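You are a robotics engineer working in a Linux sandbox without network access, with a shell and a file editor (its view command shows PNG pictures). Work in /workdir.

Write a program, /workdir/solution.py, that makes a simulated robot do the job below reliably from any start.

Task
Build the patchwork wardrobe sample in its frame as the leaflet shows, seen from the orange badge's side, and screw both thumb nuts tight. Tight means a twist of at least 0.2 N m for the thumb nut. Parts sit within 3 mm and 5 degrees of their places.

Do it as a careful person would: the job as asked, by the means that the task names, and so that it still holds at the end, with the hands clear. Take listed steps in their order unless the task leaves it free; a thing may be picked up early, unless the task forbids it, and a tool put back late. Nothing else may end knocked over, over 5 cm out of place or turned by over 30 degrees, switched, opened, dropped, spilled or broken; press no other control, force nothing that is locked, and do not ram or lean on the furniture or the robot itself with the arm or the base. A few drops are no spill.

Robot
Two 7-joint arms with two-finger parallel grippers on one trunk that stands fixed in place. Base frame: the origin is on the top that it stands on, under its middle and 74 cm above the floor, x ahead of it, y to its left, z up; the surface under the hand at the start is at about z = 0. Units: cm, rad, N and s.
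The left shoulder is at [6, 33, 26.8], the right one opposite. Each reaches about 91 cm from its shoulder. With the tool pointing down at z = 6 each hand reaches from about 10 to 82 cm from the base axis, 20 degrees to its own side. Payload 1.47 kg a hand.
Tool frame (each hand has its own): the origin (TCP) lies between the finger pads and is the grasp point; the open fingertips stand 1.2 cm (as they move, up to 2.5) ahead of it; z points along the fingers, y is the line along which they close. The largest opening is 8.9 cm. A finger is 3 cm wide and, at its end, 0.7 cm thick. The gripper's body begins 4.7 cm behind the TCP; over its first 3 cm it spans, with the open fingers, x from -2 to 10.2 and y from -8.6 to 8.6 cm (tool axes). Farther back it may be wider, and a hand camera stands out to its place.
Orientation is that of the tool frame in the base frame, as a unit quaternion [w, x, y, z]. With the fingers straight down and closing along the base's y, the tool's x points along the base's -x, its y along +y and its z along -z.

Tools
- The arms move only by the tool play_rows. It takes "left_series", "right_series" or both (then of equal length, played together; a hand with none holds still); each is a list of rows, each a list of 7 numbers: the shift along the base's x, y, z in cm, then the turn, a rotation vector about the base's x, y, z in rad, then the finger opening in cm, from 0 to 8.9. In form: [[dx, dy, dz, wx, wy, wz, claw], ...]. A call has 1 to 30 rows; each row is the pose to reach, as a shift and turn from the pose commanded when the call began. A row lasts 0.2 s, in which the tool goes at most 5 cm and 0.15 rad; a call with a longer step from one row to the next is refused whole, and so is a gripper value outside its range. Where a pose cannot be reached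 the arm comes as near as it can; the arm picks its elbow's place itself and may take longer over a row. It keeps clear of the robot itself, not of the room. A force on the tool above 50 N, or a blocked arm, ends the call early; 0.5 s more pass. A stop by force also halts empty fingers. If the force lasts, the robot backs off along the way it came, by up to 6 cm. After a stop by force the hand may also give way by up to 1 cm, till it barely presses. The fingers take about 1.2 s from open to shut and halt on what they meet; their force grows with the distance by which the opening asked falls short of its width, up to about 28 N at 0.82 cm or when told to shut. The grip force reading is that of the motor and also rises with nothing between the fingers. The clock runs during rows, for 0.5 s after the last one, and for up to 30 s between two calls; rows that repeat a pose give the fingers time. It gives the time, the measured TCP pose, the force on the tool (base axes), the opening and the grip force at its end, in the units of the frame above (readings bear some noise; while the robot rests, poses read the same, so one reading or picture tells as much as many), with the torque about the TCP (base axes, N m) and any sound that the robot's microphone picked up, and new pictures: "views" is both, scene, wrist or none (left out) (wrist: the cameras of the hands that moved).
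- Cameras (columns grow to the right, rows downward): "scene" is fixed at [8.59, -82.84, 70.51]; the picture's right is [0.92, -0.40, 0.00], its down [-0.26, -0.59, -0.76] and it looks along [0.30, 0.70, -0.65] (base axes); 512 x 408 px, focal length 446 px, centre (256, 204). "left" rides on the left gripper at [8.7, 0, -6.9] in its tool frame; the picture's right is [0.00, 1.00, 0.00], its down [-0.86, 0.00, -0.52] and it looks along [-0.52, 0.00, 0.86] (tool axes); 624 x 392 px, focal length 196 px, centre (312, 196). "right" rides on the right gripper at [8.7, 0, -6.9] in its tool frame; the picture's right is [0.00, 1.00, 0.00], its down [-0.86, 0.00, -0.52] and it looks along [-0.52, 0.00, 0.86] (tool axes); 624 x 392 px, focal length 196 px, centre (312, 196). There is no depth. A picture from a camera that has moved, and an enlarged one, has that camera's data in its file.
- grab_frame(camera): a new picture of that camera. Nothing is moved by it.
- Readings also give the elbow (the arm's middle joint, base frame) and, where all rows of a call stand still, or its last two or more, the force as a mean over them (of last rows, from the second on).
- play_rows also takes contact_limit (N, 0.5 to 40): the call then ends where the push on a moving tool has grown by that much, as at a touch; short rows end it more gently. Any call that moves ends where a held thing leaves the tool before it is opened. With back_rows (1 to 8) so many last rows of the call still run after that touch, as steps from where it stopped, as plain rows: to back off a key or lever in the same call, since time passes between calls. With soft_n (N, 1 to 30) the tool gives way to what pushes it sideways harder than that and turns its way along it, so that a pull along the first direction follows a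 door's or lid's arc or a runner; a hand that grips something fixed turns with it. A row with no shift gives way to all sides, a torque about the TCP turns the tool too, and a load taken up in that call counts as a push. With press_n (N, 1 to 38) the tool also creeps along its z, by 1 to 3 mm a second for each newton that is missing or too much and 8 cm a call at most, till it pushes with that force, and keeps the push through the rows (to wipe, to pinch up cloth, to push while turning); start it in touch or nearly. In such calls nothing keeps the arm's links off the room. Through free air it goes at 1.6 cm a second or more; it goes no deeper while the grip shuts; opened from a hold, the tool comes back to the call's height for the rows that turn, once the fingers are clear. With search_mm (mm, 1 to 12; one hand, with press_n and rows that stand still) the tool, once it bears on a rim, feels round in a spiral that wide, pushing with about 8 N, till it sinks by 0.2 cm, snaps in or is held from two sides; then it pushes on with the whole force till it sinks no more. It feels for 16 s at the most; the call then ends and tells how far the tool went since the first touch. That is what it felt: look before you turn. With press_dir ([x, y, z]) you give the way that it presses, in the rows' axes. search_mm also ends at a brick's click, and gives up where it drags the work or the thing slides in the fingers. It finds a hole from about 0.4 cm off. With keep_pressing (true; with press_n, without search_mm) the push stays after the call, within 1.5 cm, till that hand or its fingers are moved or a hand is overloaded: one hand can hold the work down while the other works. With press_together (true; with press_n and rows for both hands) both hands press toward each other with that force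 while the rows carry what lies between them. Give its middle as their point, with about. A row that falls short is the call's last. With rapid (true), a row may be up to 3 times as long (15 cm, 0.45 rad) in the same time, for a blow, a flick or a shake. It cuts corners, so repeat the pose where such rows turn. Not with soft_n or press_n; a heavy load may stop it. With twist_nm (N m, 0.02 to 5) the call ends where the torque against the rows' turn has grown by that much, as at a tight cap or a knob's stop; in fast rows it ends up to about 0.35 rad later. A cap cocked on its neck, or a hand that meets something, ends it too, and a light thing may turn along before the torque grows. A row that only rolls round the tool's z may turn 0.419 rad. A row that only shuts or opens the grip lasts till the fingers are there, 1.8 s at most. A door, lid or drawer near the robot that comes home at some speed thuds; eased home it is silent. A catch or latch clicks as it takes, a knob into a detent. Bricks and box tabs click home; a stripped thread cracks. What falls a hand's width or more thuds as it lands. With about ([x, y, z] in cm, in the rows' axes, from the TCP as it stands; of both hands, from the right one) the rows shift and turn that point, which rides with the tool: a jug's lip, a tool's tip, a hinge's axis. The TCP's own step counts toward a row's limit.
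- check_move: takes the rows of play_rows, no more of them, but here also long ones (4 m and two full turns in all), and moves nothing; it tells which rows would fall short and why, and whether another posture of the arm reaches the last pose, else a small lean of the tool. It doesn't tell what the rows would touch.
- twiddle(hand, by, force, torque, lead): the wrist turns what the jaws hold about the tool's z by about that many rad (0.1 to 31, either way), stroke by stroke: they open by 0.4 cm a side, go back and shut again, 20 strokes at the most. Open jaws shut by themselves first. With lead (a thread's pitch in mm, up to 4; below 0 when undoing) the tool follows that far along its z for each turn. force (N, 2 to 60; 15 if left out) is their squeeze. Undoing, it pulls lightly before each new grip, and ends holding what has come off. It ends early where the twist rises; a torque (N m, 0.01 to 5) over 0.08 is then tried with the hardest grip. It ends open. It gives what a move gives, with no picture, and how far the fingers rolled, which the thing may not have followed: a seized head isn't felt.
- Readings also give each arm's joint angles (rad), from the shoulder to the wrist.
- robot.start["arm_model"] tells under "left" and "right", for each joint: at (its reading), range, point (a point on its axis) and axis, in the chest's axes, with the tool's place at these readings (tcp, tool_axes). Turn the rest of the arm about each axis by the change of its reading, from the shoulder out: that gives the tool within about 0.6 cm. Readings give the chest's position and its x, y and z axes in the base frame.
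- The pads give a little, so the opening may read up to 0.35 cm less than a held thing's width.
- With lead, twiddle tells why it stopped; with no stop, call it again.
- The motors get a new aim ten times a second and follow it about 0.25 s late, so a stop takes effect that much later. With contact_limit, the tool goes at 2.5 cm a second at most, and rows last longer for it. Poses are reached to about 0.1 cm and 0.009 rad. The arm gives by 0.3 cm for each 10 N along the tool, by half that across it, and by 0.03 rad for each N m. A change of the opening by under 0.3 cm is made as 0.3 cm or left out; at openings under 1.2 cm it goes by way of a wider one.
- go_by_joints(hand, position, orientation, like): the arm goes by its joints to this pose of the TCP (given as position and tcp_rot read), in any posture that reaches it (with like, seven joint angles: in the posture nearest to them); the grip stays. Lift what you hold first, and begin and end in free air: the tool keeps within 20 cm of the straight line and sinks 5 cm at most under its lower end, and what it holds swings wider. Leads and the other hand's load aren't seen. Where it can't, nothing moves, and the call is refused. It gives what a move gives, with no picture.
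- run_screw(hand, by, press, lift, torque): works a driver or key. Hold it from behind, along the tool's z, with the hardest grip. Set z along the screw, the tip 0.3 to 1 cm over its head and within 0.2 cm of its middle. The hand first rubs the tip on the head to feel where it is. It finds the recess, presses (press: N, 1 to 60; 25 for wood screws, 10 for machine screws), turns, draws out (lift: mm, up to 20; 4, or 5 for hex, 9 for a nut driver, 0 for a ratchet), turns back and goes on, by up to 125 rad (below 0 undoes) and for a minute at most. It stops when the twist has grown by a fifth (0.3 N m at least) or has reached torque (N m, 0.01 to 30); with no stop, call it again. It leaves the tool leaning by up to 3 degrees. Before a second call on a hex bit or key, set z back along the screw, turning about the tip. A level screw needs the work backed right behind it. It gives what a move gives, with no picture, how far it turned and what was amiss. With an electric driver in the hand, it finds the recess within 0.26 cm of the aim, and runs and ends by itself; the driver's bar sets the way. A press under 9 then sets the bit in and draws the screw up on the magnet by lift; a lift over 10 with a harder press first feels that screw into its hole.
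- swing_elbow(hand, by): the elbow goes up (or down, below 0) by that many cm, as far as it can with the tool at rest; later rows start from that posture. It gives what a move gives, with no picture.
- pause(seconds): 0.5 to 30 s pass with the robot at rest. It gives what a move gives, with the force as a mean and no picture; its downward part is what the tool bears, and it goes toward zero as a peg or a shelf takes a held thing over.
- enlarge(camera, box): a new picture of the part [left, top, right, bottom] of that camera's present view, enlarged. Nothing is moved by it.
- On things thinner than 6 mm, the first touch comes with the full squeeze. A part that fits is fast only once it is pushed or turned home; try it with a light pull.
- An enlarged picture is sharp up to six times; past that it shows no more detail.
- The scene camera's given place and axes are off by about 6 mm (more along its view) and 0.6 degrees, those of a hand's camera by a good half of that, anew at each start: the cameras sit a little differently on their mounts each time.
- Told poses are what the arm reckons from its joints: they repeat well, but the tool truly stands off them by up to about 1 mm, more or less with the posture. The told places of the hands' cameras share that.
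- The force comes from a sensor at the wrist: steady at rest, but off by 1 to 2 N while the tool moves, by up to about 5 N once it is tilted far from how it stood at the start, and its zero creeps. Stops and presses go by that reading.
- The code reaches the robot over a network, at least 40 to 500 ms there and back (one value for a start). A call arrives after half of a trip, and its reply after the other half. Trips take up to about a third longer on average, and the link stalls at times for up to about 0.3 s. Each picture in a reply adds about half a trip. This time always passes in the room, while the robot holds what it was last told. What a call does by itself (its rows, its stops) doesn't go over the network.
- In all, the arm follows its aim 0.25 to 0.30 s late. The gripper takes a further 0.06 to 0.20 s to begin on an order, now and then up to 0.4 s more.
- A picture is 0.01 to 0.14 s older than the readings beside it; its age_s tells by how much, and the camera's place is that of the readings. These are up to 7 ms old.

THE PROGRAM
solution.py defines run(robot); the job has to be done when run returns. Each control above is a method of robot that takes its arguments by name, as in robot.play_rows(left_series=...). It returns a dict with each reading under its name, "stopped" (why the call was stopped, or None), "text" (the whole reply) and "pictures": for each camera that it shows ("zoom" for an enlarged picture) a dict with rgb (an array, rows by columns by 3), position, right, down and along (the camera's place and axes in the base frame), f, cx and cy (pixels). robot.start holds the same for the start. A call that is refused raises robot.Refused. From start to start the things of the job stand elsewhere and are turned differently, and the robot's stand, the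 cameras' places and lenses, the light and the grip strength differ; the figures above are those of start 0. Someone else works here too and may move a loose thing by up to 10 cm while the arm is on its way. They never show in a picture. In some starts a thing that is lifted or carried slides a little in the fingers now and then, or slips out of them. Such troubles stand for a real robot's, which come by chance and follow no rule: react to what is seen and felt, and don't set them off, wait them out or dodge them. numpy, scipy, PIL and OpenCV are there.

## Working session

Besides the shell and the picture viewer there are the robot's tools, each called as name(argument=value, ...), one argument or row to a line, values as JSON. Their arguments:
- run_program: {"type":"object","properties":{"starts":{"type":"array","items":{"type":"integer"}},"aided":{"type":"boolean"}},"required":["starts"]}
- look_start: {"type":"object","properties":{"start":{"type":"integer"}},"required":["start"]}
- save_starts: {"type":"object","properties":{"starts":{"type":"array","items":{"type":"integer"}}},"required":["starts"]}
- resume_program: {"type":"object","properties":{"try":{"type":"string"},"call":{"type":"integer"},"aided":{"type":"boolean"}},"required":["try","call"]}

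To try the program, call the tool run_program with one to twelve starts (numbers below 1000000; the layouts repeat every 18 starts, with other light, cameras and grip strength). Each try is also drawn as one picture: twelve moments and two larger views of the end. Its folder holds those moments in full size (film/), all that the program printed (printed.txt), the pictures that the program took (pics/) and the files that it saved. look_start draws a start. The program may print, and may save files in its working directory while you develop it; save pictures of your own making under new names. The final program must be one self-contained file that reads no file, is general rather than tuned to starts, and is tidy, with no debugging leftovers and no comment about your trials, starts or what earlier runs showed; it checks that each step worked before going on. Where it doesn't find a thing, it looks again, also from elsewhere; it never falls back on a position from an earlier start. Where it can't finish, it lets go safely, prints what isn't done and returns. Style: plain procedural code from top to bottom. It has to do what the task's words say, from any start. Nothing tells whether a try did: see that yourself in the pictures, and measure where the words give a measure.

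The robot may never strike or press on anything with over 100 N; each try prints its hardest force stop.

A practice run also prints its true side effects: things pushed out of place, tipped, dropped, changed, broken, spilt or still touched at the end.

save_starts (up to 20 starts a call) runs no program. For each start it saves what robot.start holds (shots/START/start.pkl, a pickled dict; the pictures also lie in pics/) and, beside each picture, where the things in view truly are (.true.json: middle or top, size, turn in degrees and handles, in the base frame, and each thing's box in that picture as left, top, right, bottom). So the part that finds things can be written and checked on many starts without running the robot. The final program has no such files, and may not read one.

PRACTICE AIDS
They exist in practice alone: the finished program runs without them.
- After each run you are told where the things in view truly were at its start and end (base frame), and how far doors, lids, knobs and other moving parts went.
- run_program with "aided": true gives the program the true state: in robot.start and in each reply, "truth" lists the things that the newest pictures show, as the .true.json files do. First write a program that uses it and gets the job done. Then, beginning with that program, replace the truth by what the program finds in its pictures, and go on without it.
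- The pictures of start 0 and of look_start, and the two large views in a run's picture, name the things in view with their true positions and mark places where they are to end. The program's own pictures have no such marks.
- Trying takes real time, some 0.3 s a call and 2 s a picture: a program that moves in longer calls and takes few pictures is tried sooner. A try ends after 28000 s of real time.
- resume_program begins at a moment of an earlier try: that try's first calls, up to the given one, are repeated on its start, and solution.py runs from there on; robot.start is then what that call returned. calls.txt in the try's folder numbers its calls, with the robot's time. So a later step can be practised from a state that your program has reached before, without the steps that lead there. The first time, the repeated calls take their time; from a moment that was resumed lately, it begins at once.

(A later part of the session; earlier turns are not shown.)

run_program(
  starts=[164,165,167,170,172,173,174,176,177,178],
)

```text
start 164: the program ran to its end; ended at 1623 s after 716 calls; force stops 0; side effects: none; picture: runs/039_start164/film.png
truly, at the start (base frame, cm): grooved stile middle [35.9, 15.5, 10.6], turned -98.0 degrees; grooved stile middle [37.2, -69.6, 10.6], turned -85.0 degrees; tall panel middle [44.7, 4.5, 4.0], turned -90.0 degrees; trim strip middle [54.0, -3.3, 0.6], turned 50.0 degrees; medium panel middle [30.4, -57.5, 2.8], turned -97.0 degrees; trim strip middle [17.7, -30.5, 0.6], turned 173.0 degrees; low panel middle [11.8, -67.7, 1.4], turned -128.0 degrees; medium panel middle [39.9, 4.6, 2.8], turned -90.0 degrees; trim strip middle [45.9, -48.9, 0.6], turned -173.0 degrees; tall panel middle [39.9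, -58.6, 4.0], turned -97.0 degrees; trim strip middle [25.4, -21.1, 0.6], turned 120.0 degrees; low panel middle [49.4, 8.9, 1.4], turned 98.0 degrees; medium panel middle [35.1, 4.6, 2.8], turned -90.0 degrees; trim strip middle [8.2, -18.6, 0.6], turned -153.0 degrees; low panel middle [17.4, -8.6, 1.4], turned 42.0 degrees; trim strip middle [9.8, -42.8, 0.6], turned 20.0 degrees
truly, at the end (base frame, cm): grooved stile middle [40.5, -20.1, 11.6], turned -90.0 degrees; grooved stile middle [40.5, -32.0, 11.6], turned -90.0 degrees; tall panel middle [40.6, -14.1, 7.4], turned 90.0 degrees; trim strip middle [40.6, -26.0, 9.0], turned 90.0 degrees; trim strip middle [40.6, -37.9, 9.0], turned -90.0 degrees; medium panel middle [40.5, -26.0, 6.2], turned -90.0 degrees; trim strip middle [40.6, -26.0, 17.0], turned 90.0 degrees; tall panel middle [40.6, -26.0, 13.0], turned -90.0 degrees; low panel middle [40.6, -26.0, 19.0], turned 90.0 degrees; medium panel middle [40.5, -37.9, 6.2], turned -90.0 degrees; trim strip middle [40.6, -38.0, 13.0], turned -90.0 degrees; low panel middle [40.6, -37.9, 11.0], turned 90.0 degrees; tall panel middle [40.5, -38.0, 17.0], turned 90.0 degrees; top rail middle [40.6, -26.0, 21.2], turned -90.0 degrees; thumb nut middle [40.5, -43.9, 22.7], turned 141.0 degrees
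[295] Mishap: the way down to the table is blocked
[716] Done: the wardrobe is built and both nuts are tight.

start 165: the program ran to its end; ended at 1700 s after 697 calls; force stops 0; side effects: none; picture: runs/039_start165/film.png
truly, at the start (base frame, cm): grooved stile middle [41.4, 34.9, 10.6], turned -104.0 degrees; grooved stile middle [38.8, -53.3, 10.6], turned -57.0 degrees; tall panel middle [43.9, 23.1, 4.0], turned -90.0 degrees; trim strip middle [14.1, 10.3, 0.6], turned -74.0 degrees; medium panel middle [21.8, -34.1, 2.8], turned -95.0 degrees; trim strip middle [23.7, -6.8, 0.6], turned -46.0 degrees; low panel middle [17.5, -44.5, 1.4], turned -6.0 degrees; medium panel middle [39.1, 23.1, 2.8], turned -90.0 degrees; tall panel middle [31.4, -35.0, 4.0], turned -95.0 degrees; trim strip middle [16.9, -2.4, 0.6], turned -90.0 degrees; low panel middle [27.3, 38.3, 1.4], turned 71.0 degrees; medium panel middle [34.3, 23.1, 2.8], turned -90.0 degrees; trim strip middle [20.5, 11.1, 0.6], turned 87.0 degrees; low panel middle [24.7, 23.0, 2.0], turned -90.0 degrees; trim strip middle [52.4, -3.7, 0.6], turned -26.0 degrees; tall panel middle [26.6, -34.5, 4.0], turned -95.0 degrees
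truly, at the end (base frame, cm): grooved stile middle [40.5, -12.0, 11.6], turned -90.0 degrees; tall panel middle [40.5, 6.0, 7.4], turned 90.0 degrees; trim strip middle [40.6, -17.9, 9.0], turned -90.0 degrees; medium panel middle [40.5, -6.0, 6.2], turned -90.0 degrees; tall panel middle [40.5, -6.0, 13.0], turned -90.0 degrees; low panel middle [40.5, -6.1, 19.0], turned 90.0 degrees; medium panel middle [40.5, -18.0, 6.2], turned -90.0 degrees; trim strip middle [40.5, -6.1, 17.0], turned -90.0 degrees; top rail middle [40.5, -5.9, 21.2], turned -90.0 degrees; thumb nut middle [40.5, 11.9, 22.7], turned 139.0 degrees
[697] Done: the wardrobe is built and both nuts are tight.

start 167: the program ran to its end; ended at 2034 s after 894 calls; force stops 0; side effects: none; picture: runs/039_start167/film.png
truly, at the start (base frame, cm): grooved stile middle [50.1, 27.6, 10.6], turned -124.0 degrees; grooved stile middle [33.7, -61.9, 10.6], turned -86.0 degrees; tall panel middle [48.7, 16.3, 4.0], turned -85.0 degrees; trim strip middle [14.8, -3.0, 0.6], turned 164.0 degrees; medium panel middle [34.5, -49.0, 2.8], turned -92.0 degrees; trim strip middle [16.4, -16.1, 0.6], turned -147.0 degrees; low panel middle [17.0, -28.4, 1.4], turned -93.0 degrees; medium panel middle [43.9, 15.9, 2.8], turned -85.0 degrees; trim strip middle [24.7, -31.1, 0.6], turned -99.0 degrees; tall panel middle [44.1, -49.4, 4.0], turned -92.0 degrees; trim strip middle [21.4, 3.3, 0.6], turned 161.0 degrees; low panel middle [60.1, -8.4, 1.4], turned -71.0 degrees; medium panel middle [39.1, 15.5, 2.8], turned -85.0 degrees; trim strip middle [26.9, -18.4, 0.6], turned -91.0 degrees; trim strip middle [52.4, -29.9, 0.6], turned -108.0 degrees; tall panel middle [39.3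, -49.2, 4.0], turned -92.0 degrees
truly, at the end (base frame, cm): grooved stile middle [40.5, -10.1, 11.6], turned -90.0 degrees; grooved stile middle [40.5, -22.0, 11.6], turned -90.0 degrees; tall panel middle [40.5, -4.1, 7.4], turned -90.0 degrees; medium panel middle [40.5, -4.0, 14.2], turned -90.0 degrees; trim strip middle [40.5, -28.0, 13.0], turned -90.0 degrees; medium panel middle [40.5, -16.0, 6.2], turned -90.0 degrees; tall panel middle [40.5, -16.1, 13.0], turned -90.0 degrees; trim strip middle [40.5, -28.0, 9.0], turned 90.0 degrees; low panel middle [40.5, -16.1, 19.0], turned -90.0 degrees; medium panel middle [40.5, -27.9, 6.2], turned -90.0 degrees; trim strip middle [40.5, -16.1, 17.0], turned 90.0 degrees; low panel middle [40.5, -28.0, 11.0], turned -90.0 degrees; trim strip middle [40.5, -16.0, 9.0], turned -90.0 degrees; tall panel middle [40.5, -28.0, 17.0], turned -90.0 degrees; top rail middle [40.5, -16.1, 21.2], turned -90.0 degrees; thumb nut middle [40.5, 1.9, 22.7], turned 176.0 degrees
[239] Mishap: the strip is not where it was seen
[321] ! SEARCH strip [21.7 10.1  0.6] [-0. -0.  1.] 0.61 0.0
[347] ! SEARCH strip [21.7 10.2  0.5] [-0.   -1.   -0.08] 0.57 0.0
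[361] ! SEARCH strip [21.9 10.3  0.6] [-0. -0.  1.] 0.8 0.0
[428] Mishap: the left hand did not get to [ 30. -15.  28.]: stopped in row 1 (left hand): the held thing 
[509] ! SEARCH strip [ 14.1 -12.7   0.4] [ 0. -1. -0.] 0.87 0.0
[654] !PLAN ('strip', 'brass', -1) left [ 14.3 -13.3   0.4] 0.6 hand_over 1265.0
[668] ! OVER strip [ 0.24  0.05 -0.41] [0.01 0.04 0.01] [0.93 0.67 0.45 0.46 0.25]
[894] Done: the wardrobe is built and both nuts are tight.

start 170: the program ran to its end; ended at 1795 s after 848 calls; force stops 0; side effects: none; picture: runs/039_start170/film.png
truly, at the start (base frame, cm): grooved stile middle [43.2, 50.2, 10.6], turned -82.0 degrees; grooved stile middle [48.8, -28.8, 10.6], turned -100.0 degrees; tall panel middle [50.8, 39.6, 4.0], turned -86.0 degrees; trim strip middle [18.9, -0.4, 0.6], turned 8.0 degrees; medium panel middle [31.3, -28.4, 2.8], turned -78.0 degrees; low panel middle [10.6, -16.9, 1.4], turned 117.0 degrees; medium panel middle [46.0, 39.3, 2.8], turned -86.0 degrees; trim strip middle [20.5, -10.2, 0.6], turned 50.0 degrees; tall panel middle [40.7, -26.4, 4.0], turned -78.0 degrees; trim strip middle [58.9, 2.9, 0.6], turned -109.0 degrees; low panel middle [36.4, 38.7, 2.0], turned -86.0 degrees; medium panel middle [41.2, 39.0, 2.8], turned -86.0 degrees; trim strip middle [27.9, 1.0, 0.6], turned -90.0 degrees; low panel middle [20.9, 47.8, 1.4], turned 38.0 degrees; trim strip middle [20.9, 13.8, 0.6], turned -63.0 degrees; tall panel middle [36.0, -27.4, 4.0], turned -78.0 degrees
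truly, at the end (base frame, cm): grooved stile middle [40.5, 10.0, 11.6], turned -90.0 degrees; grooved stile middle [40.5, -2.0, 11.6], turned -90.0 degrees; tall panel middle [40.5, 15.9, 7.4], turned -90.0 degrees; trim strip middle [40.6, 4.0, 9.0], turned 90.0 degrees; medium panel middle [40.5, 15.9, 14.2], turned -90.0 degrees; trim strip middle [40.6, 4.0, 17.0], turned -90.0 degrees; low panel middle [40.6, 15.9, 19.0], turned 90.0 degrees; medium panel middle [40.6, 4.0, 6.2], turned -90.0 degrees; trim strip middle [40.6, 15.9, 11.4], turned 90.0 degrees; tall panel middle [40.6, 4.0, 13.0], turned -90.0 degrees; trim strip middle [40.6, 15.9, 17.0], turned -90.0 degrees; low panel middle [40.6, 3.9, 19.0], turned -90.0 degrees; medium panel middle [40.5, -8.0, 6.2], turned -90.0 degrees; trim strip middle [40.6, -7.9, 13.0], turned -90.0 degrees; low panel middle [40.5, -7.9, 11.0], turned 90.0 degrees; trim strip middle [40.5, -7.9, 9.0], turned 90.0 degrees
[306] Mishap: the strip is not where it was seen
[379] ! SEARCH strip [59.3 12.7  0.6] [-0.  0.  1.] 0.75 0.0
[848] Done: the wardrobe is built and both nuts are tight.

start 172: the program ran to its end; ended at 1554 s after 672 calls; force stops 0; side effects: none; picture: runs/039_start172/film.png
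truly, at the start (base frame, cm): grooved stile middle [38.9, 41.9, 10.6], turned -78.0 degrees; grooved stile middle [48.3, -47.6, 10.6], turned -77.0 degrees; tall panel middle [44.0, 29.6, 4.0], turned -89.0 degrees; trim strip middle [24.3, 3.9, 0.6], turned -74.0 degrees; medium panel middle [30.7, -35.7, 2.8], turned -82.0 degrees; trim strip middle [14.7, -2.1, 0.6], turned 141.0 degrees; low panel middle [20.8, -9.0, 1.4], turned -177.0 degrees; medium panel middle [39.2, 29.5, 2.8], turned -89.0 degrees; trim strip middle [49.0, -29.6, 0.6], turned -97.0 degrees; tall panel middle [40.2, -34.3, 4.0], turned -82.0 degrees; trim strip middle [49.5, 23.0, 0.6], turned 105.0 degrees; low panel middle [21.2, 45.7, 1.4], turned -144.0 degrees; medium panel middle [34.4, 29.4, 2.8], turned -89.0 degrees; trim strip middle [58.0, -15.4, 0.6], turned 34.0 degrees; low panel middle [11.5, 13.1, 1.4], turned 103.0 degrees; trim strip middle [54.6, 0.8, 0.6], turned -44.0 degrees
truly, at the end (base frame, cm): grooved stile middle [40.5, 5.0, 11.6], turned -90.0 degrees; grooved stile middle [40.5, -7.0, 11.6], turned -90.0 degrees; tall panel middle [40.6, 10.9, 7.4], turned 90.0 degrees; trim strip middle [40.6, -1.0, 9.0], turned -90.0 degrees; medium panel middle [40.6, 11.0, 14.2], turned -90.0 degrees; trim strip middle [40.6, 10.9, 11.4], turned 90.0 degrees; low panel middle [40.5, 11.0, 19.0], turned -90.0 degrees; medium panel middle [40.6, -1.0, 6.2], turned -90.0 degrees; trim strip middle [40.6, -12.9, 9.0], turned -90.0 degrees; tall panel middle [40.6, -1.0, 13.0], turned -90.0 degrees; trim strip middle [40.6, -1.0, 17.0], turned 90.0 degrees; low panel middle [40.6, -1.1, 19.0], turned -90.0 degrees; medium panel middle [40.6, -12.9, 6.2], turned -90.0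 degrees; trim strip middle [40.6, 10.9, 17.0], turned -90.0 degrees; trim strip middle [40.6, -13.0, 13.0], turned 90.0 degrees; tall panel middle [40.6, -13.0, 17.0], turned -90.0 degrees
[672] Done: the wardrobe is built and both nuts are tight.

start 173: the program ran to its end; ended at 2076 s after 896 calls; force stops 0; side effects: none; picture: runs/039_start173/film.png
truly, at the start (base frame, cm): grooved stile middle [34.2, 37.5, 10.6], turned -53.0 degrees; grooved stile middle [32.1, -48.6, 10.6], turned -84.0 degrees; tall panel middle [48.1, 26.4, 4.0], turned -86.0 degrees; medium panel middle [28.1, -35.0, 2.8], turned -81.0 degrees; trim strip middle [23.6, 11.6, 0.6], turned 81.0 degrees; low panel middle [11.0, -47.9, 1.4], turned 105.0 degrees; medium panel middle [43.3, 26.0, 2.8], turned -86.0 degrees; trim strip middle [13.4, -13.7, 0.6], turned -157.0 degrees; tall panel middle [37.6, -33.5, 4.0], turned -81.0 degrees; trim strip middle [11.7, 13.4, 0.6], turned 116.0 degrees; low panel middle [55.3, 13.5, 1.4], turned -18.0 degrees; medium panel middle [38.5, 25.7, 2.8], turned -86.0 degrees; trim strip middle [57.0, 2.6, 0.6], turned 84.0 degrees; low panel middle [16.4, 25.5, 1.4], turned -140.0 degrees; trim strip middle [23.8, -17.1, 0.6], turned -54.0 degrees; tall panel middle [32.9, -34.2, 4.0], turned -81.0 degrees
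truly, at the end (base frame, cm): grooved stile middle [40.5, 0.0, 11.6], turned -90.0 degrees; grooved stile middle [40.5, -11.9, 11.6], turned -90.0 degrees; tall panel middle [40.6, 6.0, 7.4], turned -90.0 degrees; low panel middle [40.5, 6.0, 19.0], turned -90.0 degrees; medium panel middle [40.5, -6.0, 6.2], turned -90.0 degrees; trim strip middle [40.6, -6.0, 17.0], turned -90.0 degrees; tall panel middle [40.5, -6.0, 13.0], turned -90.0 degrees; trim strip middle [40.5, -18.0, 13.0], turned -90.0 degrees; low panel middle [40.6, -6.0, 19.0], turned -90.0 degrees; medium panel middle [40.6, -17.9, 6.2], turned -90.0 degrees; trim strip middle [40.6, -17.9, 9.0], turned 90.0 degrees; low panel middle [40.6, -17.9, 11.0], turned -90.0 degrees; tall panel middle [40.5, -17.9, 17.0], turned -90.0 degrees; top rail middle [40.6, -6.0, 21.2], turned -90.0 degrees; thumb nut middle [40.5, 11.9, 22.7], turned -7.0 degrees; thumb nut middle [40.5, -23.9, 22.7], turned -105.0 degrees
[393] Mishap: the way down to the table is blocked
[401] Mishap: the way down to the table is blocked
[409] Mishap: the way down to the table is blocked
[417] Mishap: the way down to the table is blocked
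[426] Mishap: the way down to the table is blocked
[434] Mishap: the way down to the table is blocked
[441] Mishap: the way down to the table is blocked
[448] Mishap: the way down to the table is blocked
[455] Mishap: the way down to the table is blocked
[463] Mishap: the way down to the table is blocked
[470] Mishap: the way down to the table is blocked
[477] Mishap: the way down to the table is blocked
[484] Mishap: the way down to the table is blocked
[491] Mishap: the way down to the table is blocked
[581] Mishap: the strip is not where it was seen
[666] ! SEARCH strip [10.5  8.5  0.6] [-0.  0.  1.] 0.75 0.0
[896] Done: the wardrobe is built and both nuts are tight.

start 174: the program ran to its end; ended at 2132 s after 991 calls; force stops 0; side effects: none; picture: runs/039_start174/film.png
truly, at the start (base frame, cm): grooved stile middle [37.4, 51.7, 10.6], turned -88.0 degrees; grooved stile middle [41.0, -31.6, 10.6], turned -100.0 degrees; tall panel middle [36.5, 41.4, 4.0], turned -92.0 degrees; trim strip middle [9.5, 16.7, 0.6], turned -89.0 degrees; medium panel middle [19.4, -21.6, 2.8], turned -75.0 degrees; trim strip middle [51.8, 2.6, 0.6], turned 72.0 degrees; low panel middle [34.5, -20.3, 1.4], turned 95.0 degrees; medium panel middle [31.7, 41.5, 2.8], turned -92.0 degrees; trim strip middle [12.9, 4.2, 0.6], turned 59.0 degrees; tall panel middle [28.6, -19.1, 4.0], turned -75.0 degrees; trim strip middle [14.8, 20.3, 0.6], turned -80.0 degrees; low panel middle [46.3, 46.1, 1.4], turned 121.0 degrees; medium panel middle [26.9, 41.6, 2.8], turned -92.0 degrees; trim strip middle [18.6, 7.8, 0.6], turned -91.0 degrees; low panel middle [54.5, 17.6, 1.4], turned 68.0 degrees; trim strip middle [22.6, 5.4, 0.6], turned -98.0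 degrees
truly, at the end (base frame, cm): grooved stile middle [35.5, 15.0, 11.6], turned -90.0 degrees; grooved stile middle [35.5, 3.1, 11.6], turned -90.0 degrees; tall panel middle [35.5, 21.0, 7.4], turned 90.0 degrees; trim strip middle [35.5, -2.9, 13.0], turned 90.0 degrees; medium panel middle [35.5, 20.9, 14.2], turned 90.0 degrees; trim strip middle [35.6, 9.0, 9.0], turned 90.0 degrees; low panel middle [35.5, 20.9, 19.0], turned 90.0 degrees; medium panel middle [35.6, 9.0, 6.2], turned -90.0 degrees; trim strip middle [35.6, -2.9, 9.0], turned 90.0 degrees; tall panel middle [35.6, 9.0, 13.0], turned -90.0 degrees; trim strip middle [35.6, 20.9, 17.0], turned -90.0 degrees; low panel middle [35.5, 9.0, 19.0], turned 90.0 degrees; medium panel middle [35.5, -2.9, 6.2], turned -90.0 degrees; trim strip middle [35.5, 21.0, 11.4], turned 90.0 degrees; low panel middle [35.6, -2.9, 11.0], turned 90.0 degrees; trim strip middle [35.6, 9.0, 17.0], turned -90.0 degrees
[369] Mishap: the medium did not come up: stopped in row 7 (left hand): the held thing left the tool; the 
[449] ! SEARCH medium [ 19.4 -14.2   1.6] [ 0.2  -0.98 -0.  ] 0.79 0.0
[450] !PLAN ('medium', 'brown', 1) right [ 17.2 -14.2   1.6] 1.0 hand_over 802.8
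[464] ! OVER medium [-0.01 -0.04 -0.25] [ 0.   -0.02 -0.  ] [0.93 0.64 0.57 0.58 0.57]
[545] Mishap: the left hand did not get to [16. -1. 12.]: stopped in row 20 (left hand): the held thing le
[623] ! SEARCH strip [14.5  0.8  0.6] [-0. -0.  1.] 0.81 0.0
[727] Mishap: the tall is not where it was seen
[806] ! SEARCH tall [ 24.7 -20.    4. ] [ 0.   -0.21 -0.98] 0.73 0.1
[826] ! SEARCH tall [ 24.7 -20.    4. ] [0.   0.21 0.98] 0.72 0.1
[846] ! SEARCH tall [ 24.7 -20.    3.9] [-0.    0.21 -0.98] 0.72 0.1
[848] !PLAN ('tall', 'red', -1) right [ 25.4 -19.9   7.3] 1.0 set_in 1567.4
[991] Done: the wardrobe is built and both nuts are tight.

start 176: the program ran to its end; ended at 2584 s after 1738 calls; force stops 0; side effects: none; picture: runs/039_start176/film.png
truly, at the start (base frame, cm): grooved stile middle [42.4, 41.0, 10.6], turned -97.0 degrees; grooved stile middle [40.4, -47.8, 10.6], turned -101.0 degrees; tall panel middle [42.8, 29.0, 4.0], turned -87.0 degrees; trim strip middle [23.9, 15.0, 0.6], turned -80.0 degrees; medium panel middle [22.7, -31.8, 2.8], turned -89.0 degrees; trim strip middle [18.4, 1.7, 0.6], turned 52.0 degrees; low panel middle [44.5, -34.1, 1.4], turned 41.0 degrees; medium panel middle [38.0, 28.7, 2.8], turned -87.0 degrees; trim strip middle [14.5, -22.3, 0.6], turned 24.0 degrees; tall panel middle [32.3, -31.6, 4.0], turned -89.0 degrees; trim strip middle [52.3, -2.4, 0.6], turned 90.0 degrees; low panel middle [30.4, 46.5, 1.4], turned 176.0 degrees; medium panel middle [33.2, 28.5, 2.8], turned -87.0 degrees; trim strip middle [14.4, 12.3, 0.6], turned -40.0 degrees; low panel middle [17.8, 43.0, 1.4], turned 89.0 degrees; tall panel middle [27.5, -31.7, 4.0], turned -89.0 degrees
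truly, at the end (base frame, cm): grooved stile middle [40.5, 5.0, 11.6], turned -90.0 degrees; grooved stile middle [40.5, -7.0, 11.6], turned -90.0 degrees; tall panel middle [40.5, 10.9, 7.4], turned 90.0 degrees; trim strip middle [40.6, -1.0, 9.0], turned -90.0 degrees; medium panel middle [40.5, 11.0, 14.2], turned -90.0 degrees; trim strip middle [40.6, -12.9, 9.0], turned 90.0 degrees; low panel middle [44.5, -34.1, 1.4], turned 41.0 degrees; medium panel middle [40.6, -1.0, 6.2], turned -90.0 degrees; trim strip middle [40.5, -12.9, 13.0], turned 90.0 degrees; tall panel middle [40.6, -0.9, 13.0], turned -90.0 degrees; trim strip middle [40.6, -0.9, 17.0], turned 90.0 degrees; low panel middle [30.4, 46.5, 1.4], turned 176.0 degrees; medium panel middle [40.5, -12.9, 6.2], turned -90.0 degrees; low panel middle [40.6, -12.9, 11.0], turned -90.0 degrees; tall panel middle [27.5, -31.7, 4.0], turned -89.0 degrees; top rail middle [30.4, 1.5, 0.7], turned -95.0 degrees
[232] Mishap: the right hand did not get to [ 30. -12.  31.]: stopped in row 3 (right hand): the held thin
[305] ! SEARCH medium [34.5  9.5  2.2] [ 0. -0. -1.] 0.88 0.0
[439] Mishap: the tall did not come up: stopped in row 5 (right hand): the held thing left the tool; the c
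[513] ! SEARCH tall [ 32.2 -31.7   4. ] [-0.    0.01  1.  ] 0.88 0.0
[515] !PLAN ('tall', 'white', 0) right [ 32.2 -31.7   7.4] 1.7 set_in 831.5
[578] Mishap: the way down to the table is blocked
[660] Mishap: the strip was stopped on its way: stopped in row 3 (left hand): the held thing left the tool
[734] ! SEARCH strip [38.6 10.8  2.2] [ 0.01 -0.04  1.  ] 0.57 0.0
[748] ! SEARCH strip [28.9 27.8  1.4] [-0.24 -0.93 -0.28] 0.51 0.11
[774] ! SEARCH strip [ 2.  -3.8  6.5] [-0.93  0.18  0.32] 0.42 1.0
[789] ! SEARCH strip [38.7 10.8  2.1] [-0.01  0.02 -1.  ] 0.52 0.0
[802] ! SEARCH strip [38.6 10.8  2.3] [-0.02 -0.01 -1.  ] 0.53 0.0
[815] ! SEARCH strip [38.6 10.8  2.1] [-0.01 -0.01 -1.  ] 0.58 0.0
[828] ! SEARCH strip [38.6 10.8  2.2] [-0.01 -0.01 -1.  ] 0.54 0.0
[842] ! SEARCH strip [38.3 28.2  0. ] [0.01 1.   0.05] 0.55 0.11
[855] ! SEARCH strip [38.5 28.2  0.7] [-0.    0.86 -0.51] 0.6 0.12
[869] ! SEARCH strip [43.  29.4  0.6] [ 0. -0.  1.] 0.53 0.09
[890] Mishap: the strip did not come up: stopped in row 5 (left hand): the held thing left the tool; the c
[967] ! SEARCH strip [ 14.3 -22.2   0.6] [-0.  0.  1.] 0.94 0.0
[1025] Mishap: the strip lies out of the fingers' reach
[1085] Mishap: the strip lies out of the fingers' reach
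[1143] Mishap: the strip lies out of the fingers' reach
[1203] Mishap: the strip lies out of the fingers' reach
[1261] Mishap: the strip lies out of the fingers' reach
...
[1499] Mishap: the strip lies out of the fingers' reach
[1557] Mishap: the strip lies out of the fingers' reach
[1617] Mishap: the strip lies out of the fingers' reach
[1675] Mishap: the strip lies out of the fingers' reach
[1735] Mishap: the strip lies out of the fingers' reach
[1738] Not done: brass strip (left), white low (left), dark low (middle), red tall (right), metal rail (mid

start 177: the program ran to its end; ended at 1858 s after 848 calls; force stops 0; side effects: none; picture: runs/039_start177/film.png
truly, at the start (base frame, cm): grooved stile middle [37.4, 57.7, 10.6], turned -121.0 degrees; grooved stile middle [48.4, -18.0, 10.6], turned -115.0 degrees; tall panel middle [44.9, 44.6, 4.0], turned -89.0 degrees; trim strip middle [19.4, 20.4, 0.6], turned 35.0 degrees; medium panel middle [30.2, -14.0, 2.8], turned -88.0 degrees; trim strip middle [22.3, 11.9, 0.6], turned -9.0 degrees; medium panel middle [40.1, 44.5, 2.8], turned -89.0 degrees; trim strip middle [16.2, 2.9, 0.6], turned 13.0 degrees; tall panel middle [39.8, -13.6, 4.0], turned -88.0 degrees; trim strip middle [25.0, 32.2, 0.6], turned -89.0 degrees; low panel middle [56.0, 45.7, 1.4], turned -95.0 degrees; medium panel middle [35.3, 44.4, 2.8], turned -89.0 degrees; trim strip middle [11.4, -9.8, 0.6], turned 102.0 degrees; low panel middle [54.1, 33.2, 1.4], turned -74.0 degrees; trim strip middle [52.7, 9.2, 0.6], turned -53.0 degrees; tall panel middle [35.0, -13.8, 4.0], turned -88.0 degrees
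truly, at the end (base frame, cm): grooved stile middle [40.5, 8.0, 11.6], turned 90.0 degrees; grooved stile middle [40.5, 20.0, 11.6], turned -90.0 degrees; tall panel middle [40.6, 26.0, 7.4], turned 90.0 degrees; trim strip middle [40.5, 25.9, 17.0], turned -90.0 degrees; medium panel middle [40.5, 26.0, 14.2], turned -90.0 degrees; trim strip middle [40.6, 2.0, 9.0], turned -90.0 degrees; low panel middle [40.5, 25.9, 19.0], turned 90.0 degrees; medium panel middle [40.6, 14.0, 6.2], turned -90.0 degrees; tall panel middle [40.6, 14.0, 13.0], turned -90.0 degrees; trim strip middle [40.6, 2.0, 13.0], turned -90.0 degrees; low panel middle [40.6, 14.0, 19.0], turned -90.0 degrees; medium panel middle [40.5, 2.1, 6.2], turned -90.0 degrees; trim strip middle [40.6, 14.0, 17.0], turned 90.0 degrees; low panel middle [40.5, 2.1, 11.0], turned 90.0 degrees; trim strip middle [40.6, 25.9, 11.4], turned -90.0 degrees; top rail middle [40.5, 14.0, 21.2], turned -90.0 degrees
[518] Mishap: the tall did not come up: stopped in row 7 (left hand): the held thing left the tool; the co
[592] ! SEARCH tall [ 37.8 -13.4   1.9] [ 0.  1. -0.] 0.89 0.0
[664] !PLAN ('tall', 'red', -1) left [ 41.2 -13.2   1.9] 0.7 hand_over 1206.7
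[678] ! OVER tall [-0.    0.16  0.  ] [-0.01  0.    0.  ] [0.96 0.45 0.41 0.44 0.38]
[848] Done: the wardrobe is built and both nuts are tight.

start 178: the program ran to its end; ended at 2088 s after 954 calls; force stops 0; side effects: none; picture: runs/039_start178/film.png
truly, at the start (base frame, cm): grooved stile middle [40.5, 16.8, 10.6], turned -83.0 degrees; grooved stile middle [36.4, -71.6, 10.6], turned -71.0 degrees; tall panel middle [43.5, 3.0, 4.0], turned -92.0 degrees; trim strip middle [12.3, -19.3, 0.6], turned 75.0 degrees; medium panel middle [31.4, -59.6, 2.8], turned -79.0 degrees; low panel middle [57.7, -32.3, 1.4], turned -179.0 degrees; medium panel middle [38.7, 3.2, 2.8], turned -92.0 degrees; trim strip middle [9.6, -58.0, 0.6], turned -110.0 degrees; tall panel middle [40.8, -57.7, 4.0], turned -79.0 degrees; trim strip middle [50.7, 5.8, 0.6], turned -110.0 degrees; low panel middle [35.0, 25.2, 1.4], turned 10.0 degrees; medium panel middle [33.9, 3.3, 2.8], turned -92.0 degrees; trim strip middle [27.6, -15.2, 0.6], turned -92.0 degrees; low panel middle [19.3, -33.0, 1.4], turned 87.0 degrees; trim strip middle [21.8, -42.5, 0.6], turned 166.0 degrees; tall panel middle [36.1, -58.6, 4.0], turned -79.0 degrees
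truly, at the end (base frame, cm): grooved stile middle [40.5, -20.0, 11.6], turned -90.0 degrees; grooved stile middle [40.5, -31.9, 11.6], turned -90.0 degrees; tall panel middle [40.5, -14.0, 7.4], turned 90.0 degrees; trim strip middle [40.6, -26.0, 17.0], turned -90.0 degrees; medium panel middle [40.5, -14.0, 14.2], turned -90.0 degrees; trim strip middle [40.6, -14.0, 17.0], turned -90.0 degrees; low panel middle [40.5, -14.0, 19.0], turned 90.0 degrees; medium panel middle [40.5, -25.9, 6.2], turned -90.0 degrees; trim strip middle [40.6, -37.9, 13.0], turned 90.0 degrees; tall panel middle [40.5, -26.0, 13.0], turned -90.0 degrees; trim strip middle [40.6, -26.0, 9.0], turned -90.0 degrees; low panel middle [40.6, -26.0, 19.0], turned -90.0 degrees; medium panel middle [40.6, -37.9, 6.2], turned -90.0 degrees; low panel middle [40.6, -38.0, 11.0], turned 90.0 degrees; trim strip middle [40.6, -37.9, 9.0], turned 90.0 degrees; tall panel middle [40.5, -38.0, 17.0], turned -90.0 degrees
[259] Mishap: the strip did not come up: stopped in row 7 (right hand): the held thing left the tool; the 
[333] ! SEARCH strip [11.9  1.5  0.5] [0. 0. 1.] 0.66 0.0
[344] ! SEARCH strip [11.9  1.5  0.5] [-0. -0. -1.] 0.64 0.0
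[358] ! SEARCH strip [12.2  1.7  0.5] [ 0. -1.  0.] 0.71 0.0
[374] Mishap: the right hand did not get to [ 30. -15.  28.]: stopped in row 26 (right hand): the held thi
[447] ! SEARCH strip [ 31.5 -14.9   1.8] [-0.01 -1.   -0.04] 0.77 0.0
[682] !PLAN ('strip', 'brass', 1) right [12.   2.2  0.5] 0.6 hand_over 1270.2
[696] ! OVER strip [0.3  0.11 0.01] [-0.03 -0.01 -0.  ] [0.93 0.57 0.6  0.49 0.54]
[738] !PLAN ('strip', 'brass', -1) left [ 31.9 -15.3   1.9] 2.8 hand_over 1395.2
[753] ! OVER strip [-0.36 -0.18  0.25] [ 0.01 -0.01 -0.03] [0.83 0.25 0.63 0.19 0.26]
[954] Done: the wardrobe is built and both nuts are tight.
```

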